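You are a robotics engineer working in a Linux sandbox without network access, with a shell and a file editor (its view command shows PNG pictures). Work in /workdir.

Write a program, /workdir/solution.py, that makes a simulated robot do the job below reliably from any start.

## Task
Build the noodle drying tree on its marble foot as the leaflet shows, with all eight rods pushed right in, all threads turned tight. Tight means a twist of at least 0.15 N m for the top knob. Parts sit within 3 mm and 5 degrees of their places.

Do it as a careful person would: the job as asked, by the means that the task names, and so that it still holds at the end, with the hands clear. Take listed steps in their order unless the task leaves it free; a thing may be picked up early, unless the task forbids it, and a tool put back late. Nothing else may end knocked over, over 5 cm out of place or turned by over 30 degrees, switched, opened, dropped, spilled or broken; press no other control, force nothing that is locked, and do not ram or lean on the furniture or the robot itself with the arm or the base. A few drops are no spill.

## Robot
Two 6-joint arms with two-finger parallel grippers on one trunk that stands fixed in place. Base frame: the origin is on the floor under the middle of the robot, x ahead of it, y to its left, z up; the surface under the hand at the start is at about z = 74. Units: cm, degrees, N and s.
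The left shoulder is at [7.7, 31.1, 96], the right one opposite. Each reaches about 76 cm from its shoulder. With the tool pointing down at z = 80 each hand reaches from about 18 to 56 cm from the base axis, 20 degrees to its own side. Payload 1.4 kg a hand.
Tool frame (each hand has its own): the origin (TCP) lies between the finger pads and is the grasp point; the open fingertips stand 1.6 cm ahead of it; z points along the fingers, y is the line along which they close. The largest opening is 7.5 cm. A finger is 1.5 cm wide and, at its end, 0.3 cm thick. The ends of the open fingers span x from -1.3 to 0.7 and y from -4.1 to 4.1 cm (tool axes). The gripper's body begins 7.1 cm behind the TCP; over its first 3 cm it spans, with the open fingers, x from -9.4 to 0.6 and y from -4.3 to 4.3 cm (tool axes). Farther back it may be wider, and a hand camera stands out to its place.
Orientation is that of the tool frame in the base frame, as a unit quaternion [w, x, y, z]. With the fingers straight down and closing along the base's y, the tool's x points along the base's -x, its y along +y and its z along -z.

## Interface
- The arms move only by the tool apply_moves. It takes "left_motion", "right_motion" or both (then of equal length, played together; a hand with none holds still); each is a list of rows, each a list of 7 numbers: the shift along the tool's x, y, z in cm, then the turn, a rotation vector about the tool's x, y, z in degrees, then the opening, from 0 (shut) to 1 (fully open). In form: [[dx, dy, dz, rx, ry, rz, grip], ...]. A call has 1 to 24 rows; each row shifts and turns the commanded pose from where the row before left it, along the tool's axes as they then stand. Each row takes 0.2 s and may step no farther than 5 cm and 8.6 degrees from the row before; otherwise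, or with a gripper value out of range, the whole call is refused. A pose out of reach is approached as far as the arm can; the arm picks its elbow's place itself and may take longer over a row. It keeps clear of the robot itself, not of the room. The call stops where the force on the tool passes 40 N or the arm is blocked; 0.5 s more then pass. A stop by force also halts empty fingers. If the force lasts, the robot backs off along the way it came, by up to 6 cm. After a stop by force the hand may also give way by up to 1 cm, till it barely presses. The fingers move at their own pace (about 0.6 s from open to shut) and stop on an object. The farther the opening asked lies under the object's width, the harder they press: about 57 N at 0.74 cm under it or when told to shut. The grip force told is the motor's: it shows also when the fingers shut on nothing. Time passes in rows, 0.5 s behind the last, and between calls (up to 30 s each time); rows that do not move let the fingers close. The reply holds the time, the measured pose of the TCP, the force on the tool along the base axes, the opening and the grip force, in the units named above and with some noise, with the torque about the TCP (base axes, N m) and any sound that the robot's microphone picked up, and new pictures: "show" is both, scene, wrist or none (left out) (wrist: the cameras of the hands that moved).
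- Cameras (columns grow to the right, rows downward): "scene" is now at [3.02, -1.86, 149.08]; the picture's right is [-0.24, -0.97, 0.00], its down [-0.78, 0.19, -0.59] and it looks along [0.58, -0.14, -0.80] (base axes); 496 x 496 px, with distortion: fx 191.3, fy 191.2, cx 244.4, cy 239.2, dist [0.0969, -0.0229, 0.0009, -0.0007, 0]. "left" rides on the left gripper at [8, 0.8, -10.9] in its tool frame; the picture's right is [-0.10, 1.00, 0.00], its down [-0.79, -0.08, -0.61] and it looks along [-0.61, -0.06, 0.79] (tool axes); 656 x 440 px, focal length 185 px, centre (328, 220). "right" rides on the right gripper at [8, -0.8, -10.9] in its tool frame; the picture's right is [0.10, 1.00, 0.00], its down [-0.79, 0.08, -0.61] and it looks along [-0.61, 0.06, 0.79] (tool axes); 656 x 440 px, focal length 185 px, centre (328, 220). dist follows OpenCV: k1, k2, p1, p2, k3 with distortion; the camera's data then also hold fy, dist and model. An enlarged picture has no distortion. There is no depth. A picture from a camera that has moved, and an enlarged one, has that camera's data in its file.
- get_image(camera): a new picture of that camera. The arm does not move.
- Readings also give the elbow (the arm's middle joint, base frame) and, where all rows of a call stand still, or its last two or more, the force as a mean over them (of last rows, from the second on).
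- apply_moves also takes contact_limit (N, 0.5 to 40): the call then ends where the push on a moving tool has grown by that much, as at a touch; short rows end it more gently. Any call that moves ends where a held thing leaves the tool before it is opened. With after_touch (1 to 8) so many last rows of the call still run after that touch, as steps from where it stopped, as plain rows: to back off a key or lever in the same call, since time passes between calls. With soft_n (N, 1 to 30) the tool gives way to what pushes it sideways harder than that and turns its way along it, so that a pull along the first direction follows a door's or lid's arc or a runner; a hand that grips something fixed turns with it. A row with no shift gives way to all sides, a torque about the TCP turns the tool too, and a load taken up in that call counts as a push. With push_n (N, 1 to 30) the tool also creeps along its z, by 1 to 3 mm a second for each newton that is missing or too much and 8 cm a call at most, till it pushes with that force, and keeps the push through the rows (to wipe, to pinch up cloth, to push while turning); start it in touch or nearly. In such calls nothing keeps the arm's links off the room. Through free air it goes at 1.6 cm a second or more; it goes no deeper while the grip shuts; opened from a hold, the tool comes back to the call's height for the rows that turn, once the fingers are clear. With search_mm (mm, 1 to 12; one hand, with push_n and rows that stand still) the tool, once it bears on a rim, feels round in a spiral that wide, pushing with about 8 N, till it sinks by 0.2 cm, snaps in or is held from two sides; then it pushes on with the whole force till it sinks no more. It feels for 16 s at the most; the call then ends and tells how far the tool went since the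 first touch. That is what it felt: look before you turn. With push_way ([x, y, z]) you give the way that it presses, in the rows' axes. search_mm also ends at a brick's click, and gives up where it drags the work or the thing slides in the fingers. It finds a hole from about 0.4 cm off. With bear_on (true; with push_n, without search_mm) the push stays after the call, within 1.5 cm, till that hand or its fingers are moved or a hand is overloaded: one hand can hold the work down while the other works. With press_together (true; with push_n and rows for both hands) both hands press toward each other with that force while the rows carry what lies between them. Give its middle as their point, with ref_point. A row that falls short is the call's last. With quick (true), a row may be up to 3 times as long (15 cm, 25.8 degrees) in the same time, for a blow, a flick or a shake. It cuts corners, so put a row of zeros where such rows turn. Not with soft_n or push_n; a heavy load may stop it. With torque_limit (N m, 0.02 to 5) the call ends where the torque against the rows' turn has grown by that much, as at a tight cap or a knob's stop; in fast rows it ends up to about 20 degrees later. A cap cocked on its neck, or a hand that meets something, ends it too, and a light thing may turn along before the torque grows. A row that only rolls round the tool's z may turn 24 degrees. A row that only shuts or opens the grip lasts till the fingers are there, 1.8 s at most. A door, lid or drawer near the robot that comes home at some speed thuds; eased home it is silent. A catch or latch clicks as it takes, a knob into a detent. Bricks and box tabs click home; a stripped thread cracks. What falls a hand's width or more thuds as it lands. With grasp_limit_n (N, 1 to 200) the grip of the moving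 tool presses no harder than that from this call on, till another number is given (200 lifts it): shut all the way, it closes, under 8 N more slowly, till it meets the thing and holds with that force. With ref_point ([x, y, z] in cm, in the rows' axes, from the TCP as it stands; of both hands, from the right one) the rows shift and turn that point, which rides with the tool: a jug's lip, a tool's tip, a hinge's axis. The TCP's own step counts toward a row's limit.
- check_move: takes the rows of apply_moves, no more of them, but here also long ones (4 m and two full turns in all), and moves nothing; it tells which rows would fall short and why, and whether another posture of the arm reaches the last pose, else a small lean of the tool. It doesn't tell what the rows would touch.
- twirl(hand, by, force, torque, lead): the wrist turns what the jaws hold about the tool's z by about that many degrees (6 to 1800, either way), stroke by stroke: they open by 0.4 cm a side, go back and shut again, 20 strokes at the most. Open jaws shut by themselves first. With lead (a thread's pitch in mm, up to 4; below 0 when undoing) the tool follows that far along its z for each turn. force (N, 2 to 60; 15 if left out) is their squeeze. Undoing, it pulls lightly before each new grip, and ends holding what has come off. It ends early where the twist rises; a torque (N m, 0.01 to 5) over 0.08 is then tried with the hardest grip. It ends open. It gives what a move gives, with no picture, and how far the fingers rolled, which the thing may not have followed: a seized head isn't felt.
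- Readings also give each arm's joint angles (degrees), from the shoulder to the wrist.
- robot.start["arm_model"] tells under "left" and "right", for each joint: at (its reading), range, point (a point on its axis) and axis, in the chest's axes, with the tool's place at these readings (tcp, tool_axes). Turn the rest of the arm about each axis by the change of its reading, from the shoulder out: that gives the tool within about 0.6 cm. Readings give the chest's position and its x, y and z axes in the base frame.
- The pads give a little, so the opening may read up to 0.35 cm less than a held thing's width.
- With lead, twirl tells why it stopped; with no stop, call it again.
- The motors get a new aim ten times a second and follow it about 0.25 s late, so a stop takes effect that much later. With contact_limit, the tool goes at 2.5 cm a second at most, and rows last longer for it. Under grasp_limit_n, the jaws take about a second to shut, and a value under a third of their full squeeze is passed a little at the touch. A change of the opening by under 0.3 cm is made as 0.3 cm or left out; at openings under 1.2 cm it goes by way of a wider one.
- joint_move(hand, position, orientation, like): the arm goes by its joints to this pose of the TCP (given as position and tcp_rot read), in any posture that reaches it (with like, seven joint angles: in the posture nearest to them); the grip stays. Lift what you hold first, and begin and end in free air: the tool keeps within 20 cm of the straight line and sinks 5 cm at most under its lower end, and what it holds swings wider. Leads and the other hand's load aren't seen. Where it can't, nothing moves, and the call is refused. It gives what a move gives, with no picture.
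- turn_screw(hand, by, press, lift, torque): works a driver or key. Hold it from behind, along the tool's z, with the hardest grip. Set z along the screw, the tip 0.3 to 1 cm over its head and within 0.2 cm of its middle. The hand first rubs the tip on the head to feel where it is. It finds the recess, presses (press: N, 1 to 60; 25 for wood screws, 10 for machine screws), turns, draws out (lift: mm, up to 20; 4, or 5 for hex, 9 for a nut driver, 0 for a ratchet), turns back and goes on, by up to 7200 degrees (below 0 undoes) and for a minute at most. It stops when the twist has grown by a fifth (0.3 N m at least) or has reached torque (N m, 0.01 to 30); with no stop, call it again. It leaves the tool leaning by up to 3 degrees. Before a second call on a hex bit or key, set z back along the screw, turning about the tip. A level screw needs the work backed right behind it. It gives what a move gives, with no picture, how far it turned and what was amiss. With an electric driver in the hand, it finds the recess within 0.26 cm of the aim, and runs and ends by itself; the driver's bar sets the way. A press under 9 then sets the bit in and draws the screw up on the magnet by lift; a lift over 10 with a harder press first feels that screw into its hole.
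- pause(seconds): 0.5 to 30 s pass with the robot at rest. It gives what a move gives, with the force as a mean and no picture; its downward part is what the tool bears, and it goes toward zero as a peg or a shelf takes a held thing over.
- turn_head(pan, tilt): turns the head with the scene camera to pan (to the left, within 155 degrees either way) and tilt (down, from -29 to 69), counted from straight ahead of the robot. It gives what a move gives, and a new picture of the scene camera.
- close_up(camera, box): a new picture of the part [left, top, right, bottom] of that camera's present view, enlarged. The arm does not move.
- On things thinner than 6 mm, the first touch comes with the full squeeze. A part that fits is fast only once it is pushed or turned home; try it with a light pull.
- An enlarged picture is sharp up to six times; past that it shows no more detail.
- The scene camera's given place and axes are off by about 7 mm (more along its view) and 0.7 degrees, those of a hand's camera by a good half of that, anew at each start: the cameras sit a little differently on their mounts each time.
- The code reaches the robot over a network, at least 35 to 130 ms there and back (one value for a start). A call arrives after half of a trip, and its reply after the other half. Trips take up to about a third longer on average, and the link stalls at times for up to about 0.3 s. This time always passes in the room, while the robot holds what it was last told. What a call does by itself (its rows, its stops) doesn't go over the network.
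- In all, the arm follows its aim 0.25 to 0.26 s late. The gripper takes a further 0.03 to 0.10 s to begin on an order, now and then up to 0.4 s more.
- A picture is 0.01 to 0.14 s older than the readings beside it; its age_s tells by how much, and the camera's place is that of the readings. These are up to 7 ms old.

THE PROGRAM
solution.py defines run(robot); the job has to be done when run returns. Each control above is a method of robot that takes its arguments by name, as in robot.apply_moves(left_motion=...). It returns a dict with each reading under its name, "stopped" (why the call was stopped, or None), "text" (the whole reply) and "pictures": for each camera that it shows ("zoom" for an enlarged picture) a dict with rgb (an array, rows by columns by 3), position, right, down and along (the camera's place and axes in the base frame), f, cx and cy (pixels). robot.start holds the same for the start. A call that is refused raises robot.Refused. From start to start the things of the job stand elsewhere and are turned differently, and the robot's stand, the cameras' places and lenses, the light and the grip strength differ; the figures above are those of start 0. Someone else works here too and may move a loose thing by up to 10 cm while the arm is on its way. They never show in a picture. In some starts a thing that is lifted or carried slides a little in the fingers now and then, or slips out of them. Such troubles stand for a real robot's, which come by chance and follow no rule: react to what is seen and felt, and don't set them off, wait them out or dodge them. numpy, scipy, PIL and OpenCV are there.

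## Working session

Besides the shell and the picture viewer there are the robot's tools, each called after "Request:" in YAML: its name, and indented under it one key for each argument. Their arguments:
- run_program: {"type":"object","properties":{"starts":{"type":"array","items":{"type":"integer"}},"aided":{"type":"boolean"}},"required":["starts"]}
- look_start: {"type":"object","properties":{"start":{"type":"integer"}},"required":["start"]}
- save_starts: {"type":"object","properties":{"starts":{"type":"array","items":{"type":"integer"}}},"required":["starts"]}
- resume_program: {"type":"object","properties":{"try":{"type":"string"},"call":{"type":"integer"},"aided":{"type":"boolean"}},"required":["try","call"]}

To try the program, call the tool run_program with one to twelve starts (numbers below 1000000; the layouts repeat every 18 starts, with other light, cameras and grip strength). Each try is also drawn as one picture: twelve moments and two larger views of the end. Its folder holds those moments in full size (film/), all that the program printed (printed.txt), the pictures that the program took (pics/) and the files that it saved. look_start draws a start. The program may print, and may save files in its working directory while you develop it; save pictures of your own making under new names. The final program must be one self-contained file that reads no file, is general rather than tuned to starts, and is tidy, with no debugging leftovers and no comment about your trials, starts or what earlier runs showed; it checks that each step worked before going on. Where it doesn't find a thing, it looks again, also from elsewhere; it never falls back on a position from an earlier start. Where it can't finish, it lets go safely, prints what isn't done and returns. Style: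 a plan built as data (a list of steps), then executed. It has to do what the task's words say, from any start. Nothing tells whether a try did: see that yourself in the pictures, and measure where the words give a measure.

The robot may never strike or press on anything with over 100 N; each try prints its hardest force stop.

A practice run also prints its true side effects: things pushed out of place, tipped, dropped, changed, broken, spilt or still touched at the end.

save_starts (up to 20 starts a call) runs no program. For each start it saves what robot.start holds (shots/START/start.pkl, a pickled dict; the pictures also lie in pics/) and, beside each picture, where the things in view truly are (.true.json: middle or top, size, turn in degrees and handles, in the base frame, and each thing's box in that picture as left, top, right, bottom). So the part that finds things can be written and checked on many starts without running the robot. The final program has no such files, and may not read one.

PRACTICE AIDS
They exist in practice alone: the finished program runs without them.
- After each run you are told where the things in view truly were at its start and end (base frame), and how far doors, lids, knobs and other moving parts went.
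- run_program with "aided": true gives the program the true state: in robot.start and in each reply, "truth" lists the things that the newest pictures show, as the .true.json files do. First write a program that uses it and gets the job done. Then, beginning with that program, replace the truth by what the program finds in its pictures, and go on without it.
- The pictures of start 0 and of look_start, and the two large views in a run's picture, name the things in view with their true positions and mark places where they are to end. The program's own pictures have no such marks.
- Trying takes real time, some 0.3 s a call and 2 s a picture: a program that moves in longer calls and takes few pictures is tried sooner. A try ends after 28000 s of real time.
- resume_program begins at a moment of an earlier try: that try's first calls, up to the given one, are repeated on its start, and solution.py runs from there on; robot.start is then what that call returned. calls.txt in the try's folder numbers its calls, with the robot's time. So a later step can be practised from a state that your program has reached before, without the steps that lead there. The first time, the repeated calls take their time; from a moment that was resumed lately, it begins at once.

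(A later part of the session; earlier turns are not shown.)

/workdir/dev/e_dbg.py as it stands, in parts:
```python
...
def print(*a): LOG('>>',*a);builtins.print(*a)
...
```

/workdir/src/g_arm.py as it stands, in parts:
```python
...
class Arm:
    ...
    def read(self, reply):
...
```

```bash
cd /workdir; cat src/n_steps.py src/k_skills.py src/j_hold.py
```

```text
# ---------------------------------------------------------------- the plan

@dataclass
class Step:
    """One picture of the leaflet. Lengths are in cm, along the way on which the part goes in."""
    text: str
    part: str
    base: str
    seats: list            # the part's poses in the base's frame
    stroke: float          # from the mouth to the seat
    lead: float            # once this far in, the part has found its way
    margin: float          # what to take into a picture around the mouth
    force: float = 7.0     # N, the firmest push
    give: float = 0.1      # how far the seat gives way to a push
    leeway: float = 0.3    # how far the part may seem to be short of its seat
    skill: type = Fitting


def onto_post(text, part, height, degrees=0, **more):
    seat = shift(z=SHOULDER + height) @ turn(Z, degrees)
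    return Step(text, part, 'post', [seat], POST_LENGTH - SHOULDER - height, **more)


def rods_into(hub, floor):
    seats = [frame(level(90 * k) * floor + Z * HUB_HEIGHT / 2, level(90 * k), Z) for k in range(4)]
    return Step(f'push four rods into the {hub}', 'rod', hub, seats, HUB_RADIUS - floor, 1.3, 3.0,
                force=2.5, give=0.3, leeway=0.18)


PLAN = [
    Step('stand the lifting stick in the foot', 'stick', 'foot', [shift(*STICK_HOLE, -STICK_HOLE_DEPTH)],
         STICK_HOLE_DEPTH, 0.8, 2.0),
    Step('stand the post in the foot', 'post', 'foot', [shift(z=-POST_HOLE_DEPTH)], POST_HOLE_DEPTH, 0.8, 2.6),
    onto_post('slide the dark hub onto the post', 'dark hub', 0, lead=2.0, margin=3.8),
    onto_post('slide the spacer onto the post', 'spacer', HUB_HEIGHT, lead=2.0, margin=2.4),
    onto_post('slide the red hub onto the post', 'red hub', HUB_HEIGHT + SPACER_HEIGHT, 45, lead=2.0, margin=3.8),
    onto_post('screw the knob on tight', 'knob', 2 * HUB_HEIGHT + SPACER_HEIGHT, lead=0.2, margin=2.4,
              force=4.0, leeway=0.2, skill=Screwing),
    rods_into('dark hub', 0.8),
    rods_into('red hub', 1.13),
]


def persist(cell, action, tries=6):
    """Carry an action out; after a trouble, take stock and try again."""
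    for left in reversed(range(tries)):
        try:
            return action()
        except Missing:
            raise
        except Trouble as trouble:
            print(f'Trouble: {trouble}.')
            if not left:
                raise
            if isinstance(trouble, Lost):
                cell.forget(trouble.name)
                spot(cell, scene_from_above(cell), trouble.name)


def get_ready(cell):
    for arm in cell.arms.values():
        arm.glide(shift(z=max(0, 96 - arm.tool[2, 3])) @ arm.tool)
    survey(cell)
    for arm in cell.arms.values():
        persist(cell, lambda: (cell.knows('foot') or find(cell, 'foot'), calibrate(cell, arm)))
    for name in PARTS:
        if not cell.knows(name):
            persist(cell, lambda: find(cell, name))


def lay_out(cell, steps):
    """While nothing stands in the way yet, move the parts that could not be taken in their turn."""
    built = {}
    for step in steps:
        seat = built.get(step.base, cell.belief[step.base]) @ step.seats[0]
        persist(cell, lambda: way_to_take(cell, step.part, lambda: seat, step.stroke, built))
        built[step.part] = seat


def fit_one(cell, step, seat):
    find(cell, 'foot')
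    if not any(arm.held for arm in cell.arms.values()):
        take(cell, way_to_take(cell, step.part, lambda: cell.belief[step.base] @ seat, step.stroke))
    arm = next(arm for arm in cell.arms.values() if arm.held)
    rest(cell.other(arm))
    step.skill(cell, arm, step, seat).run()


def carry_out(cell, step):
    """Fill a step's seats, those first that are farthest from the left arm."""
    def distance(seat):
        return norm(apply(cell.belief[step.base] @ seat, 10 * Z) - arm_base('left'))

    for seat in sorted(step.seats, key=distance, reverse=True):
        persist(cell, lambda: fit_one(cell, step, seat))


def stand_clear(cell):
    """Set down whatever is held, and take the hands away."""
    for arm in cell.arms.values():
        try:
            if arm.held:
                put_away(cell, arm)
            rest(arm)
        except (Trouble, cell.robot.Refused) as trouble:
            print(f'The {arm.hand} hand is not clear: {trouble}.')


def run(robot):
    cell, to_do = Cell(robot), list(PLAN)
    try:
        get_ready(cell)
        lay_out(cell, [step for step in PLAN if step.part in PARTS])
        while to_do:
            carry_out(cell, to_do[0])
            print(f'Done: {to_do.pop(0).text}.')
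    except (Trouble, robot.Refused) as trouble:
        print(f'Stopped: {trouble}.')
    stand_clear(cell)
    for step in to_do:
        print(f'Not done: {step.text}.')
# ---------------------------------------------------------------- taking parts and setting them down

def rename_axes(belief, name, T):
    """Describe a symmetric part by T, another of its equal frames."""
    slot, before = belief.slots[name], belief.values[name]
    belief.values[name] = before @ inv(belief[name]) @ T
    change = np.eye(len(belief.cov))
    change[slot, slot] = lever(belief.values[name][:3, 3] - before[:3, 3])
    belief.cov = change @ belief.cov @ change.T


def close_on(arm, name, squeeze=200):
    """Shut the fingers, and make sure that they hold the part."""
    arm.set_gap(0, grasp_limit_n=squeeze)
    width = HOLDING[kind_of(name)].width
    if not width - 0.5 < arm.gap < width + 0.25:
        arm.set_gap(gap_for(name))
        arm.glide(arm.tool @ shift(z=-RETREAT))
        raise Lost(name, f'the fingers missed the {name}')


def grip_part(arm, name):
    """Shut the fingers on a part; the pads centre it and square it to themselves."""
    close_on(arm, name)
    belief, arm.held = arm.belief, name
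    belief.attach(name, arm.hand)
    belief.loosen(name, doubt((0.08, 0.3, 0.08), (3, 1, 3), arm.tool))
    grip = arm.grip
    along_part = -grip[:3, 3] @ grip[:3, 2]
    axis = grip[:3, 2] * (1, 0, 1)
    side = grip[:3, 0] if HOLDING[kind_of(name)].turns > 4 else np.cross(Y, axis) * np.sign(grip[1, 1])
    squared = frame(apply(grip, (0, 0, along_part)) * (1, 0, 1), axis, side) @ shift(z=-along_part)
    carry = lever(arm.tool[:3, 3] - belief[name][:3, 3])
    information = carry.T @ firmness((np.inf, 0.02, np.inf), (0.3, np.inf, 0.3), arm.tool) @ carry
    belief.relate(name, arm.hand, arm.tool @ squared, information)


def take(cell, choice):
    """Pick a part up in the chosen way."""
    belief, arm, name, grasp = cell.belief, choice.arm, choice.name, turn(Z, choice.skew) @ choice.grasp
    cell.tried.setdefault(name, []).append((arm.hand, grasp))
    rename_axes(belief, name, choice.place)
    rest(cell.other(arm))
    arm.opening = gap_for(name) / OPEN
    for go, height in ((arm.travel, HOVER), (arm.glide, 2.0)):
        go(above(belief[name] @ grasp, height))
        if not cell.look(arm.camera, name, least=0.5):
            belief.loosen(name, lying_doubt(kind_of(name), belief[name], 0.7, 0.2, 1.5, 4))
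            if not cell.look(arm.camera, name, least=0.6):
                raise Lost(name, f'the {name} is not where it was')
    arm.settle(above(belief[name] @ grasp, 2.0), within=0.15)
    arm.glide(belief[name] @ grasp, step=1.0)
    grip_part(arm, name)
    belief.loosen(name, doubt(0, (0, 0, 0.6 * choice.skew), belief[name]))
    arm.glide(above(arm.tool, HOVER))


def set_down(cell, choice):
    """Put the held part on the table in the chosen way."""
    arm, place = choice.arm, choice.place @ turn(Z, choice.skew)
    rest(cell.other(arm))
    arm.travel(above(place @ inv(arm.grip), HOVER))
    arm.glide(shift(z=0.6) @ place @ inv(arm.grip))
    arm.glide(shift(z=-0.15) @ place @ inv(arm.grip), step=0.15)
    name = arm.release(None)
    arm.set_gap(gap_for(name))
    arm.glide(above(arm.tool, HOVER))
    cell.unsure.add(name)


def put_away(cell, arm):
    """Set the held part down where that is easy; the longer the search, the less is asked."""
    reach, best = Reach(cell, arm, arm.held), Choice(np.inf)
    for k, place in enumerate(free_places(cell, arm.held, arm.tool[:3, 3])):
        best = min(best, reach.choose(place, [(0, inv(arm.grip))]))
        if best.cost < k / 20:
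            break
    if best.arm is None:
        raise Trouble(f'there is no place to set the {arm.held} down')
    set_down(cell, best)


def relay(cell, name, price):
    """Move a part to a free place for which a price is low; tell whether there was a way to."""
    reaches = [Reach(cell, arm, name) for arm in cell.arms.values()]
    here, best = cell.belief[name], (np.inf, None)
    grasps = [reach.grasps(functools.partial(reach.taking, here)) for reach in reaches]
    for k, place in enumerate(free_places(cell, name, here[:3, 3]) if any(grasps) else ()):
        first = min(reach.choose(place, some) for reach, some in zip(reaches, grasps))
        if first.cost < best[0]:
            best = min(best, (first.cost + price(place), first), key=lambda b: b[0])
        if best[0] < 3 + k / 20:
            break
    if first := best[1]:
        take(cell, Reach(cell, first.arm, name).choose(here, [(0, first.grasp)]))
        set_down(cell, first)
    return bool(first)


def rearrange(cell, name, errand):
    """Lay a part so that it suits an errand; if it is hemmed in, move the nearest other part away first."""
    own = KDTree(apply(cell.belief[name], part_points(kind_of(name))))

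    def distance(other, place):
        return own.query(apply(place, part_points(kind_of(other))))[0].min()

    if relay(cell, name, lambda place: errand.choose(name, place).cost):
        return
    others = [other for other in PARTS + RODS if other != name and cell.knows(other) and not cell.belief.parents[other]]
    for gap, other in sorted((distance(other, cell.belief[other]), other) for other in others):
        if gap < 10:
            find(cell, other)
            if relay(cell, other, lambda place: 0 if distance(other, place) > 12 else np.inf):
                return
    raise Missing(f'the {name} lies where it cannot be taken')


def loose_parts(cell, kind):
    """The parts of a kind that may be taken next, made sure of; one that has strayed comes first."""
    names = [name for name in PARTS + RODS if kind_of(name) == kind and not cell.belief.parents.get(name)]
    for name in names:
        if cell.knows(name) and name in cell.unsure and inspect(cell, name):
            return [name]
    if not any(map(cell.knows, names)):
        find(cell, names[0])
    return list(filter(cell.knows, names))


def way_to_take(cell, kind, seat, stroke, moved=None):
    """Choose a part and a grasp that will serve to fit it, laying things out anew where there is none."""
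    for _ in range(4):
        names = loose_parts(cell, kind)
        errand = Errand(cell, names[0], seat(), stroke, moved)
        choices = [errand.choose(name, cell.belief[name]) for name in names]
        if min(choices).arm:
            return min(choices, key=lambda c: c.cost - 0.02 * norm(c.place[:3, 3] - arm_base('right')) if c.arm else np.inf)
        rearrange(cell, names[0], errand)
    raise Missing(f'the {kind} could not be taken so that it fits')
# ---------------------------------------------------------------- ways to hold a part

@dataclass(frozen=True)
class Holding:
    """How a kind of part may be held: lean from its axis, height on it, depth short of the TCP."""
    width: float
    leans: tuple
    heights: tuple
    depths: tuple
    turns: int = 4
    length: float = 0.0    # given where either end may be up
    skews: tuple = (0,)    # degrees by which the fingers may be askew of its faces as they shut

    @functools.cache
    def twins(self, flips=True):
        """The moves that leave the part looking the same."""
        twins = [turn(Z, 360 * k / self.turns) for k in range(self.turns)]
        if self.length and flips:
            twins += [S @ shift(z=self.length) @ turn(Y, 180) for S in twins]
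        return twins


UPRIGHT_LEANS = (35, 25, 15, 45, 55, 65, 80, 95, 110, 125, 0, -15, -30, -45, -60, -75, -90, -110)
LONG_LEANS = (65, 58, 75, 85, 95, 105, 120, -60, -80, -100, -120)
SKEWS = (0, -7, 7, -13, 13)
HUB_HOLDING = Holding(6.0, (35, 25, 15, 45, 55, 70, 90, 0, -15, -30), (1.7,), (0.2, 0.6, 1.0), length=HUB_HEIGHT)
HOLDING = {
    'stick': Holding(1.0, LONG_LEANS, (8, 7, 9.5, 11), (0.7, 1.0, 1.3), skews=SKEWS),
    'post': Holding(2.4, LONG_LEANS, (9, 8, 10.5, 12, 13.5), (0.7, 1.0, 1.3), skews=SKEWS),
    'dark hub': HUB_HOLDING, 'red hub': HUB_HOLDING,
    'spacer': Holding(2.6, UPRIGHT_LEANS[:-2], (2.0,), (0.2, 0.6, 1.0), length=SPACER_HEIGHT),
    'knob': Holding(3.25, UPRIGHT_LEANS, (2.1,), (0.0, 0.4, 0.8), turns=24),
    'rod': Holding(1.0, (75, 60, 90, 105, 118, 130, -75, -60, -95), (7.5, 6, 9.5, 5), (0.7, 1.25), 24, ROD_LENGTH),
}
HOVER, RETREAT = 5.0, 3.5


def above(T, distance):
    """A tool pose drawn away from the table, halfway between straight up and straight back."""
    return pose(distance * unit(Z - T[:3, 2])) @ T


def gap_for(name):
    return min(OPEN, HOLDING[kind_of(name)].width + 1.6)


@functools.cache
def grasps_of(kind):
    """Tool poses in a part's frame, each with a cost; the first of each list is liked best."""
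    holding, grasps = HOLDING[kind], []
    palm = gripper_shape(OPEN).solids[-2:] + CAMERA_SOLIDS
    for lean, height, depth in itertools.product(holding.leans, holding.heights, holding.depths):
        cost = min(abs(lean - holding.leans[0]) / 60, 0.9) + abs(height - holding.heights[0]) / 8
        grasp = shift(z=height) @ aimed((0, 0, 0), 0, lean) @ shift(z=-depth)
        if min(solid.distance(apply(inv(grasp), part_points(kind))).min() for solid in palm) > 0.3:
            grasps.append((cost + abs(depth - holding.depths[0]) / 2, grasp))
    return grasps


class Reach:
    """What the ways of handling one part cost one arm, with the other arm out of the way."""

    def __init__(self, cell, arm, name, moved=None):
        self.arm, self.name, self.holding = arm, name, HOLDING[kind_of(name)]
        self.body, self.room = Body(arm.hand, gap_for(name), fingers=2.5), cell.room(moved={name: None, **(moved or {})})
        self.tried = [grasp for hand, grasp in cell.tried.get(name, ()) if hand == arm.hand]

    def cheapest(self, choices, limit=np.inf):
        """Of (cost, tool poses, label) choices, the one that costs least, as (cost, label)."""
        priced = []
        for cost, poses, label in choices:
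            spare = self.arm.spare(poses[0])
            spare = min(spare, *map(self.arm.spare, poses[1:])) if spare > 2 else spare
            if spare > 2:
                priced.append((cost + 2.5 * np.exp(-(spare - 2) / 7), poses, label))
        best = (limit, None)
        for cost, poses, label in sorted(priced, key=lambda c: c[0]):
            if cost < best[0]:
                clearance = self.body.clearances([joints_for(self.arm.hand, T) for T in poses], self.room).min()
                cost += 2.5 * np.exp(-(clearance - 0.5) / 0.7) if clearance > 0.5 else np.inf
                best = (cost, label) if cost < best[0] else best
        return best if best[1] is not None else (np.inf, None)

    def taking(self, place, grasp, limit=np.inf):
        """The best twin and skew for taking the part at a place, or setting it down there, with a grasp."""
        ways = itertools.product(self.holding.twins(), self.holding.skews)
        poses = [(place @ S @ turn(Z, skew) @ grasp, S, skew) for S, skew in ways]
        return self.cheapest([(2 * abs(T[2, 1]) + abs(skew) / 20, [T, above(T, HOVER)], (S, skew))
                              for T, S, skew in poses if T[2, 2] < 0.1 and abs(T[2, 1]) < 0.45], limit)

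    def fitting(self, seat, stroke, grasp):
        """The best twin for fitting the part so held into its seat, and for drawing the hand back."""
        lifted = seat @ shift(z=stroke + 2.5)
        return self.cheapest([(0.0, [lifted @ S @ grasp, seat @ S @ grasp, seat @ S @ grasp @ shift(z=-RETREAT)], S)
                              for S in self.holding.twins(flips=False)])

    def grasps(self, price):
        """The grasps for which a price is finite, with that added to their cost; those tried before cost more."""
        priced = [(cost + price(grasp)[0] + 0.8 * sum(angle(grasp[:3, 2], old[:3, 2]) < 8 for old in self.tried), grasp)
                  for cost, grasp in grasps_of(kind_of(self.name))]
        return sorted((g for g in priced if np.isfinite(g[0])), key=lambda g: g[0])

    def choose(self, place, grasps):
        """Of some priced grasps, the one that best suits a place as well."""
        best = Choice(np.inf)
        for cost, grasp in grasps:
            taking, way = self.taking(place, grasp, best.cost - cost) if cost < best.cost else (np.inf, None)
            if way:
                best = Choice(cost + taking, self.arm, self.name, place @ way[0], way[1], grasp)
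        return best


@dataclass(order=True)
class Choice:
    """An arm, the pose of a part on the table, and the skew and grasp with which it is held there."""
    cost: float
    arm: Arm = field(default=None, compare=False)
    name: str = field(default=None, compare=False)
    place: np.ndarray = field(default=None, compare=False)
    skew: float = field(default=0.0, compare=False)
    grasp: np.ndarray = field(default=None, compare=False)


class Errand:
    """The grasps with which a kind of part can go into a seat, supposing that some things have moved."""

    def __init__(self, cell, name, seat, stroke, moved=None):
        self.cell, self.moved = cell, moved
        reaches = [Reach(cell, arm, name, moved) for arm in cell.arms.values()]
        self.grasps = {reach.arm: reach.grasps(functools.partial(reach.fitting, seat, stroke)) for reach in reaches}

    def choose(self, name, place):
        return min(Reach(self.cell, arm, name, self.moved).choose(place, grasps) for arm, grasps in self.grasps.items())


def resting_turns(kind):
    """The ways in which a kind of part may be set down."""
    upright = [] if kind in ('stick', 'post', 'rod') else [0] if kind == 'knob' else [0, 30, 60]
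    lying = [] if 'hub' in kind or kind == 'knob' else range(0, 180 if HOLDING[kind].length else 360, 30)
    return [rot(Z * way) for way in upright] + [rot(Z * way) @ rot(Y * 90) for way in lying]


def free_places(cell, name, near):
    """Poses in which a part may be set down, well clear of all else; those near a point come first."""
    kind, room = kind_of(name), cell.room(moved={name: None})
    shape, things, kept = SHAPES[kind], KDTree(room.points[:, :2]), []

    def is_free(T):
        points = apply(T, part_points(kind))
        for top, halves in room.slabs:
            beside = (np.abs(apply(inv(top), points)[:, :2]) - halves).max(axis=1)
            if beside.min() < 1.5 and (beside.max() > -1.5 or min(halves) < 9):
                return False
        return cell.table.distance(points).max() < -6.5 and things.query(points[:, :2])[0].min() > 3.5

    for spot_at in sorted(grid(np.arange(24, 57, 2.0), np.arange(-50, 51, 2.0), [TABLE]), key=lambda p: norm(p - near)):
        if all(norm(spot_at - other) > 6 for other in kept):
            places = list(filter(is_free, (pose(spot_at, R) @ pose(-shape.middle) for R in resting_turns(kind))))
            kept += [spot_at] * bool(places)
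            yield from (shift(z=-room.drop(apply(T, shape.corners()))) @ T for T in places)
```

```bash
cd /workdir; cat src/g_arm.py src/h_cell.py src/c_parts.py
```

```text
# ---------------------------------------------------------------- moving an arm

BASE_PLAY = 0.1
CATCH_UP = 1.0    # degrees by which a joint's error can change in the time of a row
STIFFNESS = np.array([80, 80, 80, 10, 10, 10.0])
FRICTION = np.array([0.07, 0.33, 0.14, 0.15, 0.17, 0.27])


class Trouble(Exception):
    """A step did not work out."""


class Missing(Trouble):
    """A thing is nowhere to be found, or cannot be reached."""


class Lost(Trouble):
    """A part is not where it was believed to be."""

    def __init__(self, name, text):
        super().__init__(text)
        self.name = name


class Arm:
    """One arm, moved by true tool poses; it makes up for its joints' friction and give."""

    def __init__(self, cell, hand):
        self.cell, self.hand, self.belief = cell, hand, cell.belief
        self.camera = hand + ' camera'
        self.opening, self.play, self.held = 1.0, 0.0, None
        self.drift, self.bias = np.zeros(6), np.zeros(6)
        self.motors = self.command = None

    def read(self, reply):
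        w, *xyz = reply[self.hand + '_tcp_rot']
        self.reading = pose(reply[self.hand + '_position'], Rotation.from_quat([*xyz, w]).as_matrix())
        self.gap = reply[self.hand + '_finger_gap']
        self.force, self.torque = (np.array(reply[self.hand + key]) for key in ('_wrist_force', '_ft_torque'))
        motors = joints_for(self.hand, self.reading)
        if self.command is None:
            self.command = self.reading
        else:
            self.play = float(np.clip(self.play - (motors - self.motors)[0], -BASE_PLAY, BASE_PLAY))
        self.motors = motors
        self.belief.moved(self.hand, motors + np.eye(6)[0] * self.play)

    @property
    def tool(self):
        return self.belief[self.hand]

    @property
    def joints(self):
        return joints_for(self.hand, self.tool)

    @property
    def grip(self):
        """Where the held thing is in the tool frame."""
        return self.belief.values[self.held]

    def body(self):
        load = (kind_of(self.held), self.grip) if self.held else None
        return Body(self.hand, max(self.gap, self.opening * OPEN), load)

    def spare(self, T):
        """Degrees that the joints and their readings have to spare with the tool truly at T."""
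        joints = joints_for(self.hand, T)
        if slack(joints) < 0:
            return slack(joints)
        motors = self.belief.rough_motors(self.hand, T, joints)
        return min(slack(joints), slack(motors), (2 * motors[2] - joints[2] - 22) / 2)

    def give(self, T, load, point):
        """How far the joints give way when the tool exerts a force and a torque at a point."""
        rates = jacobian(self.hand, joints_for(self.hand, T), apply(T, point))
        return np.degrees(rates.T @ np.r_[load, 0, 0, 0][:6] / STIFFNESS)

    def commands(self, poses, load=(0, 0, 0), point=(0, 0, 0)):
        """The commands under which the tool goes through these poses while it exerts a load."""
        commands, belief, last = [], self.belief, self.belief.motors[self.hand]
        for T in poses:
            q = belief.motors_for(self.hand, T)
            self.drift = np.clip(self.drift + (q - last) / 0.12, -1, 1)
            lead = self.bias + (FRICTION + np.eye(6)[0] * BASE_PLAY) * self.drift + self.give(T, load, point)
            change = np.abs(belief.joint_errors(self.hand, q) - belief.joint_errors(self.hand, last)).max()
            commands.extend(links(self.hand, np.linspace(last, q, 2 + int(change / CATCH_UP))[1:] + lead)[-1])
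            last = q
        return commands

    def rows(self, commands, step=3.5, degrees=8.0):
        """Rows that lead the command through these poses, on straight lines between them."""
        rows = []
        for goal in commands:
            d = offset(goal, self.command)
            count = int(max(norm(d[:3]) / step, norm(d[3:]) / degrees)) + 1
            marks = [nudged(self.command, d * k / count) for k in range(count + 1)]
            for a, b in zip(marks, marks[1:]):
                D = inv(a) @ b
                rows.append([*map(float, D[:3, 3]), *map(float, rotvec(D)), self.opening])
            self.command = goal
        return rows

    def drive(self, commands, step=3.5, degrees=8.0, **options):
        rows = self.rows(commands, step, degrees)
        for k in range(0, len(rows), 24):
            reply = self.cell.call('apply_moves', **{self.hand + '_motion': rows[k:k + 24]}, **options)
            if reply['stopped']:
                self.command, self.bias = self.reading, np.zeros(6)
                break
        if self.held and self.gap < HOLDING[kind_of(self.held)].width - 0.6:
            name = self.release(None)
            raise Lost(name, f'the {name} slipped out of the fingers')
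        return reply

    def release(self, parent):
        """Note that the held part now goes with something else."""
        name, self.held = self.held, None
        self.belief.attach(name, parent)
        return name

    def move(self, *poses, load=(0, 0, 0), point=(0, 0, 0), **options):
        return self.drive(self.commands(poses, load, point), **options)

    def glide(self, T, step=1.5, **options):
        """Go to T on a straight line."""
        start, d = self.tool, offset(T, self.tool)
        count = int(max(norm(d[:3]) / step, norm(d[3:]) / 6)) + 1
        return self.move(*(nudged(start, d * (k + 1) / count) for k in range(count)), **options)

    def learn(self, T):
        """In free air, what a move to T fell short by is added to the next ones."""
        short = self.belief.motors_for(self.hand, T) - self.belief.motors[self.hand]
        self.bias = np.clip(self.bias + 0.4 * short, -2, 2)

    def settle(self, T, point=(0, 0, 0), within=0.1, tries=4):
        """In free air, bring a point of the tool to where T puts it."""
        for _ in range(tries):
            d = offset(T @ pose(point), self.tool @ pose(point))
            if norm(d[:3]) < within and norm(d[3:]) < 0.4 + 3 * within:
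                break
            self.glide(T)
            self.learn(T)

    def set_gap(self, gap, **options):
        self.opening = float(np.clip(gap / OPEN, 0, 1))
        return self.drive([self.command], **options)

    def travel(self, T):
        """Go to T on a way that keeps clear of everything known."""
        start, goal = self.joints, joints_for(self.hand, T)
        errors = np.array([start - self.motors, goal - self.belief.motors_for(self.hand, T)])
        way = route(self.body(), start, goal, self.cell.room(self), errors)
        if way is None:
            raise Trouble(f'no free way for the {self.hand} arm')
        poses = [self.tool]
        for a, b in zip(way, way[1:]):
            fine = [links(self.hand, q)[-1] for q in joint_steps(a, b, 1.0)]
            for this, following in zip(fine, fine[1:] + [None]):
                d = offset(following, poses[-1]) if following is not None else np.full(6, np.inf)
                if norm(d[:3]) > 3.3 or norm(d[3:]) > 7.5:
                    poses.append(this)
        reply = self.move(*poses[1:], step=4.5, degrees=8.5)
        if reply['stopped'] or norm(offset(T, self.tool)[:3]) > 2.5:
            raise Trouble(f'the {self.hand} arm was held up: {reply["stopped"]}')
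        self.learn(T)
# ---------------------------------------------------------------- the robot and its cameras

SHARP_ZOOM = 6


def stated_camera(picture):
    return frame(picture['position'], picture['along'], np.array(picture['right'], float))


class Cell:
    """The robot together with what it knows of the things around it."""

    def __init__(self, robot):
        self.robot, self.belief = robot, Belief()
        self.arms = {hand: Arm(self, hand) for hand in SIDE}
        self.found, self.unsure, self.furniture, self.table = [], set(), TRUNK, None
        self.tried = {}    # for each part, the grasps with which it has been taken or missed
        self.lenses = {name + ' camera': picture for name, picture in robot.start['pictures'].items()}
        self.belief.head = stated_camera(self.lenses['scene camera'])
        for arm in self.arms.values():
            arm.read(robot.start)

    def call(self, control, **arguments):
        reply = getattr(self.robot, control)(**arguments)
        if 'left_position' in reply:
            for arm in self.arms.values():
                arm.read(reply)
        return reply

    def other(self, arm):
        return next(a for a in self.arms.values() if a is not arm)

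    def enter(self, name, T, cov):
        if name not in self.found:
            self.found.append(name)
        self.belief.put(name, T, cov)

    def forget(self, name):
        self.found = [other for other in self.found if other != name]

    def knows(self, name):
        return name is None or name in SIDE or (name in self.found and self.knows(self.belief.parents[name]))

    @property
    def things(self):
        return [name for name in self.found if self.knows(name)]

    def room(self, arm=None, moved=None):
        """All that an arm may run into; without an arm, all that stands on the table.

        moved gives other poses to suppose for some things, or None to suppose them gone.
        """
        poses = {name: self.belief[name] for name in self.things if self.belief.parents[name] not in SIDE}
        poses = {name: T for name, T in (poses | (moved or {})).items() if T is not None}
        points = [apply(T, part_points(kind_of(name))) for name, T in poses.items()]
        if arm:
            points.append(self.other(arm).body().points(self.other(arm).joints))
        slabs = [(T @ top, halves) for name, T in poses.items() for top, halves in shape_of(name).slabs]
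        return Room(np.vstack([self.furniture, *points]), slabs)

    def screens(self, camera, skip=()):
        """What may hide a thing from a camera, and by how much to widen it."""
        screens = [(shape_of(name), self.belief[name], -0.3 if 'board' in name else 0.08)
                   for name in self.things if name not in skip]
        for arm in self.arms.values():
            if arm.hand not in skip:
                screens.append((gripper_shape(round(arm.gap, 1)), arm.tool, 0.12 if arm.camera == camera else 0.4))
        return screens + [(PLATE, np.eye(4), 0.2)]

    def pixels(self, camera, points):
        """Where points show in a camera's plain picture, and that picture's size."""
        lens = self.lenses[camera]
        view, (k1, k2) = View(lens, self.belief[camera]), lens.get('dist', (0, 0))[:2]
        pixels = view.project(points) - view.centre
        r2 = np.minimum(((pixels / view.f) ** 2).sum(axis=1, keepdims=True), 2.5)
        return view.centre + pixels * (1 + k1 * r2 + k2 * r2 ** 2), view.size

    def zoom(self, camera, low, high):
        box = [int(round(v)) for v in (*low, *high)]
        picture = self.call('close_up', camera=camera.split()[0], box=box)['pictures']['zoom']
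        return View(picture, self.belief[camera], camera)

    def snap(self, camera, points, margin=1.0):
        """An enlarged picture that takes in these points and a margin around them."""
        pixels, size = self.pixels(camera, points)
        border = margin * self.lenses[camera]['f'] / cdist(points, [self.belief[camera][:3, 3]]).min()
        low, high = np.clip([pixels.min(axis=0) - border, pixels.max(axis=0) + border], 0, size)
        half = size * np.clip(((high - low) / size).max(), 1 / SHARP_ZOOM, 1) / 2
        middle = np.clip((low + high) / 2, half, size - half)
        return self.zoom(camera, middle - half, middle + half)

    def prepare(self, view, name):
        """Bring a picture's camera, and what may hide a thing in it, up to date."""
        view.camera, view.screens = self.belief[view.name] @ view.bend, self.screens(view.name, [name])

    def measure(self, view, name, near=None, least=0.4):
        """Fit a thing in a picture just taken and, if it is there, take that in.

        near is a pose with its doubt to start from, where the belief is too vague for that.
        """
        prior, cov = near or (self.belief[name], 2 * self.belief.doubt(name, view.name) + doubt(0.02, 0.1))
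        self.prepare(view, name)
        fit = locate(view, shape_of(name), prior, cov)
        self.note(view, name, fit, prior)
        if fit.support < least or fit.count < 12:
            return False
        noise = self.sight_noise(view, name, fit.pose)
        self.belief.relate(name, view.name, unbiased(fit, prior, cov).pose, fit.information, noise)
        return True

    def measure_others(self, view, name):
        """Take in whatever else lies on the table and shows well in a picture of a thing."""
        for other in self.things:
            if other not in (name, 'leaflet') and self.belief.parents[other] is None:
                self.prepare(view, other)
                points = view.visible(shape_of(other), self.belief[other])[0]
                if len(points) > (20 if other in STANDING else 90):
                    self.measure(view, other, least=0.65)

    @staticmethod
    def sight_noise(view, name, T):
        """What a fit can be off by because the drawn shape is not quite the real one."""
        seen = apply(T, view.visible(shape_of(name), T)[0])
        middle, size = seen.mean(axis=0), norm(np.ptp(seen, axis=0))
        sight = middle - view.camera[:3, 3]
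        carry = lever(T[:3, 3] - middle)
        noise = doubt((0.012, 0.012, 0.012 + 0.04 * norm(sight) / size), 0.05 + 1.2 / size, frame(middle, sight))
        return carry @ noise @ carry.T

    def look(self, camera, *names, points=None, margin=1.5, least=0.4):
        """Take one picture of some things, or of these points of them; tell which were there."""
        if points is None:
            points = np.vstack([apply(self.belief[name], shape_of(name).corners()) for name in names])
        view = self.snap(camera, points, margin)
        return [name for name in names if self.measure(view, name, least=least)]

    def calibrate_hand(self, arm):
        """Find how a hand's camera sits on its mount from where the open fingers show."""
        tips = np.array([(0.6, y, z) for y in (-5.5, 5.5) for z in (-3.5, 1.6)])
        view, tool = self.snap(arm.camera, apply(arm.tool, tips)), arm.tool
        cov = self.belief.doubt(arm.hand, arm.camera)
        fit = locate(view, gripper_shape(round(arm.gap, 1)), tool, cov)
        if fit.support > 0.6:
            noise = doubt((0.04, 0.01, 0.06), 0.3, tool)
            self.belief.relate(arm.hand, arm.camera, unbiased(fit, tool, cov).pose, fit.information, noise)
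        return fit.support > 0.6

    def note_search(self, plan, sharp, name, mark, T):
        pass

    def note(self, view, name, fit, prior):
        pass
# ---------------------------------------------------------------- the parts and the hand

TABLE = 74.0
FOOT_HEIGHT, POST_HOLE_DEPTH, STICK_HOLE_DEPTH = 3.2, 2.4, 2.2
STICK_HOLE = (5.0, -5.0)
SHOULDER, POST_TOP, POST_LENGTH = 15.2, 23.7, 24.9
HUB_HEIGHT, SPACER_HEIGHT, KNOB_HEIGHT = 2.6, 3.4, 3.4
ROD_LENGTH, HUB_RADIUS = 14.0, 3.0
RACK = [frame((-ROD_LENGTH / 2, 3.4 * (k - 3.5), 1.3), X, Z) for k in range(8)]


def foot_shape():
    """Origin in the middle of the top face."""
    shape = Shape(0.3).prism(square(15), -FOOT_HEIGHT, 0)
    shape.walls(square(15), square(2.48), -FOOT_HEIGHT, 0).slab(0, 0, (7.5, 7.5), 0)
    shape.slab(0, 0, (1.24, 1.24), 0).slab(*STICK_HOLE, (0.55, 0.55), 0)
    shape.spacing = 0.12
    shape.prism(square(2.48), -POST_HOLE_DEPTH, 0, (False, True), hollow=True)
    return shape.prism(square(1.09, STICK_HOLE), -STICK_HOLE_DEPTH, 0, (False, True), hollow=True)


def stick_shape():
    """Origin at the blue end."""
    shape = Shape(0.12).tower([(0.69, 0), (1, 0.3), (1, 14)]).prism(square(1), 11, 11, (True, False))
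    shape.core = Shape().solid(square(0.8), 0, 11).solids
    return shape


def post_shape():
    """Origin at the thick end."""
    profile = [(2, 0), (2.4, 0.3), (2.4, SHOULDER), (1.6, SHOULDER), (1.6, POST_TOP - 0.3), (1.2, POST_TOP)]
    return Shape(0.15).tower(profile).lathe([(0.36, POST_TOP), (0.36, POST_LENGTH)], rims=(1,))


def hub_shape(hole_turn):
    """Origin in the middle of the underside; the rods' holes face along x and y."""
    outline = np.array([apply(turn(Z, 90 * k), (3, y, 0))[:2] for k in range(4) for y in (-1.8, 1.8)])
    hole = square(1.66, degrees=hole_turn)
    shape = Shape(0.15).prism(outline, 0, HUB_HEIGHT).prism(hole, 0, HUB_HEIGHT, hollow=True)
    for k in range(4):
        mouth = frame(level(90 * k) * 3 + Z * HUB_HEIGHT / 2, level(90 * k))
        shape.ring(mouth, 0.52, [(0, 1), (0, -1)])
    return shape.walls(outline, hole, 0, HUB_HEIGHT)


def spacer_shape():
    shape = Shape(0.1).prism(square(2.57), 0, SPACER_HEIGHT)
    shape.prism(square(1.67), 0, SPACER_HEIGHT, hollow=True)
    return shape.walls(square(2.57), square(1.67), 0, SPACER_HEIGHT)


def knob_shape():
    profile = [(1.39, 0), (1.39, 1.3), (1.69, 2.0), (1.59, 2.8), (0.89, KNOB_HEIGHT)]
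    return Shape(0.08).lathe(profile, rims=(0, 4))


def rod_shape():
    profile = [(0.37, 0), (0.5, 0.15), (0.5, ROD_LENGTH - 0.15), (0.37, ROD_LENGTH)]
    return Shape(0.2).lathe(profile, rims=(0, 3))


def board_shape(length, width, bars):
    """Origin in the middle of the top face; bars run along y, given as (x, y, length, height)."""
    outline = square(1) * (length, width)
    shape = Shape(0.5).prism(outline, -1, 0).solid(outline, -1, 0).slab(0, 0, (length / 2, width / 2), 0)
    shape.core = shape.solids[:1]
    for x, y, span, height in bars:
        shape.solid(square(1) * (0.85, span) + (x, y), 0, height).slab(x, y, (0.42, span / 2), min(height, 0.8))
    return shape


def leaflet_shape(width=42.0, back=0.42):
    """Origin in the middle of the lower edge; it leans back along x. Only its lowest strip is drawn."""
    def sheet(height):
        return np.array([(0, -1, 0), (back, -1, 1), (back, 1, 1), (0, 1, 0)]) * (height, width / 2, height)

    shape, front, strip = Shape(0.4, bare=True), np.array([-1, 0, back]), sheet(5)
    for k in (0, 2, 3):
        shape.edge(strip[k], strip[(k + 1) % 4], front, -front)
    shape.core, shape.solids = ([Convex(np.vstack([sheet(h), sheet(h) + 0.3 * X]))] for h in (5, 27))
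    return shape


SHAPES = {'post board': board_shape(29, 26, [(-6.1, 4.5, 3, 0.8), (2.9, 4.5, 3, 0.8), (6.7, 10, 4, 0.4)]),
          'rod board': board_shape(19, 28, [(x, 0, 26.4, 1.25) for x in (-5, 5)]),
          'leaflet': leaflet_shape(), 'foot': foot_shape(), 'stick': stick_shape(), 'post': post_shape(),
          'dark hub': hub_shape(0), 'spacer': spacer_shape(), 'red hub': hub_shape(45),
          'knob': knob_shape(), 'rod': rod_shape()}


def kind_of(name):
    return name.rstrip(' 0123456789')


def shape_of(name):
    return SHAPES[kind_of(name)]


PLATE = Shape().solid(square(1) * (24.7, 87) + (3.65, 0), 79, 85.3)
OPEN = 7.5
FINGER_SECTIONS = [(1.6, -0.6, 0, 0.3), (0.9, -1.0, 0, 0.4), (-1.1, -2.8, 0.05, 0.75),
                   (-4.0, -5.6, 0.2, 1.95), (-6.5, -9.4, 0.3, 2.9)]
FINGER_EDGES = [((0.58, 0.33, 1.2), (0.59, 0.70, -0.9)), ((0.63, 1.03, -1.9), (0.64, 2.16, -4.6)),
                ((-0.95, -0.04, 0.9), (-4.15, 0.16, -2.6)), ((0.58, 0.04, 1.6), (0.58, 0.18, 1.6))]


@functools.cache
def gripper_shape(gap):
    """The gripper in the tool frame: the fingers' outlines and all that blocks a view."""
    shape = Shape(0.12, bare=True)
    for side in (-1, 1):
        for a, b in np.add(FINGER_EDGES, (0, gap / 2, 0)) * (1, side, 1):
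            shape.edge(a, b, X - Z, Z - X)
        for pair in zip(FINGER_SECTIONS, FINGER_SECTIONS[1:]):
            shape.solids.append(Convex([(x, side * (gap / 2 + y), z) for z, back, *ys in pair
                                        for x in (back, 0.65) for y in ys]))
    half = max(4.3, gap / 2 + 2.9)
    shape.solids.append(block((-9.4, 0.65), (-half, half), (-9.8, -6.3)))
    shape.solids.append(block((-7.4, -1.4), (-3, 3), (-22, -9.8)))
    return shape
```

```bash
cd /workdir; ls runs/027_start78 | grep -v fit_ | head -40; cat runs/027_start78/printed.txt | tail -40 | cut -c1-400
```

```text
calls.txt
ck_109.pkl
ck_155.pkl
ck_188.pkl
ck_218.pkl
ck_341.pkl
ck_371.pkl
ck_403.pkl
ck_41.pkl
ck_436.pkl
ck_471.pkl
ck_500.pkl
ck_530.pkl
ck_561.pkl
ck_71.pkl
dbg.txt
film
film.png
log.pkl
pics
printed.txt
shots.pkl
solution.py
Done: stand the lifting stick in the foot.
Done: stand the post in the foot.
Done: slide the dark hub onto the post.
Done: slide the spacer onto the post.
Done: slide the red hub onto the post.
Done: screw the knob on tight.
Done: push four rods into the dark hub.
Done: push four rods into the red hub.
```

```bash
cd /workdir; cat dev/e_dbg.py dev/e_common.py; cat shots/6/start.pkl > /dev/null; ls shots/6 shots/6/pics; python3 -c "
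import json,glob
for f in glob.glob('shots/6/pics/*scene*.true.json'):
    print(open(f).read()[:3500])
"
```

```text
import pickle,traceback,time,os,builtins
np.set_printoptions(precision=2,suppress=True,linewidth=200)
_n=[0];BASE=[0]
def CN(cell): return BASE[0]+len(getattr(cell.robot,'log',[0]))-1
def _dots(im,view,sh,T,c):
    for u in view.project(apply(T,view.visible(sh,T)[0])):
        cv2.circle(im,tuple(np.round(u*16).astype(int).tolist()),12,c,-1,cv2.LINE_AA,4)
def _shot(self,view):
    if not hasattr(view,'saved'):
        view.saved=1;SHOTS.append(dict(call=getattr(view,'call',None),cam=view.name,camera=view.camera,poses={n:self.belief[n] for n in self.things+list(SIDE)},gaps={h:a.gap for h,a in self.arms.items()}))
def _note(self,view,name,fit,prior):
    _n[0]+=1
    im=view.rgb.copy();sh=shape_of(name)
    _dots(im,view,sh,prior,(255,0,255));_dots(im,view,sh,fit.pose,(0,255,255))
    cv2.putText(im,f'{_n[0]} {name} {fit.support:.2f} c{CN(self)}',(5,20),0,.6,(255,255,0),2)
    if view.size[0]<700: cv2.imwrite(f'fit_{_n[0]:03d}.jpg',im[...,::-1],[1,85])
    _shot(self,view)
    LOG(f'  fit{_n[0]} c{CN(self)} {view.name[:5]} {name} sup {fit.support:.2f} n {fit.count} d',offset(fit.pose,prior))
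def _note_search(self,plan,sharp,name,mark,T):
    _n[0]+=1;view=sharp or plan;im=view.rgb.copy();_shot(self,view)
    if T is not None: _dots(im,view,shape_of(name),T,(0,255,255))
    cv2.putText(im,f'{_n[0]} SEARCH {name} {mark:.2f} c{CN(self)}',(5,20),0,.6,(255,255,0),2)
    if sharp or CN(self)>40 or name=='spacer': cv2.imwrite(f'fit_{_n[0]:03d}.jpg',im[...,::-1],[1,85])
    LOG(f' search{_n[0]} c{CN(self)} {view.name[:5]} {name} mark {mark:.2f}',*(() if T is None else (apply(T,shape_of(name).middle),'tilt',round(angle(T[:3,2],Z)))))
SHOTS=[]
Cell.note=_note;Cell.note_search=_note_search
_log=open('dbg.txt','w')
def LOG(*a): builtins.print(*a,file=_log,flush=True)
def print(*a): LOG('>>',*a);builtins.print(*a)
def extra(r): return [l for l in r['text'].split('\n') if not l.startswith(('left_','right_','time','chest','head','left joints','right joints'))]
_call=Cell.call
def _logged(self,control,**kw):
    r=_call(self,control,**kw);self.last=r if 'time' in r else getattr(self,'last',None)
    if control not in('close_up','get_image','turn_head','pause') and (extra(r) or r['stopped']): LOG(f'  ! c{CN(self)}',r['stopped'],extra(r))
    return r
Cell.call=_logged
_zoom=Cell.zoom
def _z(self,*a):
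    v=_zoom(self,*a);v.call=CN(self);return v
Cell.zoom=_z
def show(arm,tag,*more):
    r=arm.cell.last
    LOG(f'c{CN(arm.cell)} t{r["time"]:.0f} cpu{time.process_time():.0f}',tag,arm.hand,'p',arm.tool[:3,3],'F',arm.force,'gap',arm.gap,*more)
def checkpoint(c,tag):
    st=dict(call=CN(c),belief=vars(c.belief),arms={h:{k:v for k,v in vars(a).items() if k not in('cell','belief')} for h,a in c.arms.items()},
        cell={k:v for k,v in vars(c).items() if k not in('robot','belief','arms','last','table')},table=c.table.points if c.table else None)
    pickle.dump(st,open(f'ck_{CN(c)}.pkl','wb'));LOG('== checkpoint',tag,'call',CN(c))
def restore(robot,path):
    st=pickle.load(open(path,'rb'));c=Cell.__new__(Cell);vars(c).update(st['cell']);c.robot=robot;c.table=Convex(st['table'])
    c.belief=Belief();vars(c.belief).update(st['belief']);c.arms={h:Arm(c,h) for h in SIDE}
    for h,a in c.arms.items(): vars(a).update(st['arms'][h])
    BASE[0]=st['call'];c.last=robot.start;return c
def miss(f): return offset(inv(f.seat)@f.belief[f.name],np.eye(4))
def _after(owner,name,g):
    old=owner[name] if isinstance(owner,dict) else getattr(owner,name)
    def new(*a,**k):
        r=old(*a,**k);g(r,*a,**k);return r
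    owner.__setitem__(name,new) if isinstance(owner,dict) else setattr(owner,name,new)
def _before(owner,name,g):
    old=owner[name] if isinstance(owner,dict) else getattr(owner,name)
    def new(*a,**k):
        g(*a,**k);return old(*a,**k)
    owner.__setitem__(name,new) if isinstance(owner,dict) else setattr(owner,name,new)
_G=globals()
_after(Fitting,'push',lambda r,f,p,force:show(f.arm,f' push {force:.1f} n{len(p)}',miss(f)))
_after(Fitting,'line_up',lambda r,f:show(f.arm,'lined',miss(f),'doubt',np.sqrt(np.diag(f.belief.doubt(f.name,f.step.base)))))
_after(Fitting,'check',lambda r,f,*a:show(f.arm,'CHECK '+f.name,miss(f),'doubt',np.sqrt(np.diag(f.belief.doubt(f.name,f.step.base)))[:3]))
_after(Screwing,'twist',lambda r,f,a:show(a,f'twist {r:.2f}',a.cell.last[a.hand+'_finger_force']))
_before(_G,'take',lambda c,ch:LOG(f'TAKE c{CN(c)} cpu{time.process_time():.0f}',ch.name,ch.arm.hand,f'cost {ch.cost:.2f}',ch.grasp[:3,3],'skew',ch.skew,'lean',round(angle(ch.grasp[:3,2],-Z)*np.sign(ch.grasp[0,2]))))
_after(_G,'take',lambda r,c,ch:show(ch.arm,'taken',offset(ch.arm.grip,inv(ch.grasp))))
_before(_G,'set_down',lambda c,ch:LOG('SET DOWN',ch.name,ch.place[:3,3],ch.place[:3,2],ch.skew))
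_before(_G,'fit_one',lambda c,st,seat:checkpoint(c,st.part+' '+str([k for k,s in enumerate(st.seats) if s is seat])))
_run=run
def main(robot): _run(robot)
def run(robot):
    robot=Rec(robot)
    try: main(robot)
    except Exception: traceback.print_exc(file=_log);_log.flush();builtins.print('CRASH')
    robot.save();pickle.dump(SHOTS,open('shots.pkl','wb'))
import pickle
class Rec:
    def __init__(s,r): s.r=r; s.start=r.start; s.Refused=r.Refused; s.log=[('start',{},s.strip(r.start))]
    def strip(s,d):
        d=dict(d); d['pictures']={c:{k:v for k,v in p.items() if k!='rgb'} for c,p in d.get('pictures',{}).items()}; return d
    def __getattr__(s,n):
        def f(**kw):
            o=getattr(s.r,n)(**kw); s.log.append((n,kw,s.strip(o))); return o
        return f
    def save(s): pickle.dump(s.log,open('log.pkl','wb'))
shots/6:
pics
start.pkl

shots/6/pics:
000_left.json
000_left.png
000_left.true.json
000_right.json
000_right.png
000_right.true.json
000_scene.json
000_scene.png
000_scene.true.json
{"time_s": 0.0, "things": [{"name": "marble foot", "centre": [47.5, -0.2, 75.6], "size": [15.0, 15.0, 3.2], "yaw": -88.0, "tilt": 0, "foot_top_z": [74.0, 77.2], "box": [210, 203, 252, 243]}, {"name": "noodle post", "centre": [55.7, -28.2, 76.2], "size": [2.4, 2.4, 24.9], "yaw": -84.0, "tilt": 90, "foot_top_z": [75.0, 77.4], "box": [265, 192, 323, 208]}, {"name": "dark hub", "centre": [36.8, -16.0, 76.3], "size": [6.0, 6.0, 2.6], "yaw": 28.0, "tilt": 0, "foot_top_z": [75.0, 77.6], "box": [264, 232, 283, 251]}, {"name": "hub spacer", "centre": [50.3, -40.0, 76.7], "size": [2.6, 2.6, 3.4], "yaw": -116.0, "tilt": 0, "foot_top_z": [75.0, 78.4], "box": [321, 201, 331, 212]}, {"name": "red hub", "centre": [36.0, -36.5, 76.3], "size": [6.0, 6.0, 2.6], "yaw": 83.0, "tilt": 0, "foot_top_z":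 [75.0, 77.6], "box": [317, 229, 337, 247]}, {"name": "drying rod", "centre": [32.8, 24.6, 76.3], "size": [1.0, 1.0, 14.0], "yaw": 7.0, "tilt": 90, "foot_top_z": [75.8, 76.8], "box": [144, 257, 185, 268]}, {"name": "drying rod", "centre": [36.2, 25.0, 76.3], "size": [1.0, 1.0, 14.0], "yaw": 7.0, "tilt": 90, "foot_top_z": [75.8, 76.8], "box": [144, 249, 184, 259]}, {"name": "drying rod", "centre": [39.6, 25.4, 76.3], "size": [1.0, 1.0, 14.0], "yaw": 7.0, "tilt": 90, "foot_top_z": [75.8, 76.8], "box": [144, 241, 183, 251]}, {"name": "drying rod", "centre": [42.9, 25.8, 76.3], "size": [1.0, 1.0, 14.0], "yaw": 7.0, "tilt": 90, "foot_top_z": [75.8, 76.8], "box": [144, 233, 183, 243]}, {"name": "drying rod", "centre": [46.3, 26.2, 76.3], "size": [1.0, 1.0, 14.0], "yaw": 7.0, "tilt": 90, "foot_top_z": [75.8, 76.8], "box": [144, 226, 182, 235]}, {"name": "drying rod", "centre": [49.7, 26.6, 76.3], "size": [1.0, 1.0, 14.0], "yaw": 7.0, "tilt": 90, "foot_top_z": [75.8, 76.8], "box": [144, 218, 181, 228]}, {"name": "drying rod", "centre": [53.1, 27.0, 76.3], "size": [1.0, 1.0, 14.0], "yaw": 7.0, "tilt": 90, "foot_top_z": [75.8, 76.8], "box": [154, 212, 180, 219]}, {"name": "drying rod", "centre": [56.5, 27.4, 76.3], "size": [1.0, 1.0, 14.0], "yaw": 7.0, "tilt": 90, "foot_top_z": [75.8, 76.8], "box": [154, 205, 179, 212]}, {"name": "lifting stick", "centre": [50.1, -27.5, 76.3], "size": [1.0, 1.0, 14.0], "yaw": -73.0, "tilt": 90, "foot_top_z": [75.8, 76.8], "box": [279, 206, 313, 215]}, {"name": "top knob", "centre": [35.1, -44.4, 76.7], "size": [3.4, 3.4, 3.4], "yaw": -172.0, "tilt": 0, "foot_top_z": [75.0, 78.4], "box": [343, 232, 355, 243]}, {"name": "rod board", "centre": [44.6, 26.0, 75.1], "size": [19.0, 28.0, 2.2], "yaw": -83.0, "tilt": 0, "foot_top_z": [74.0, 76.2], "box": [139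, 204, 193, 276]}]}
```

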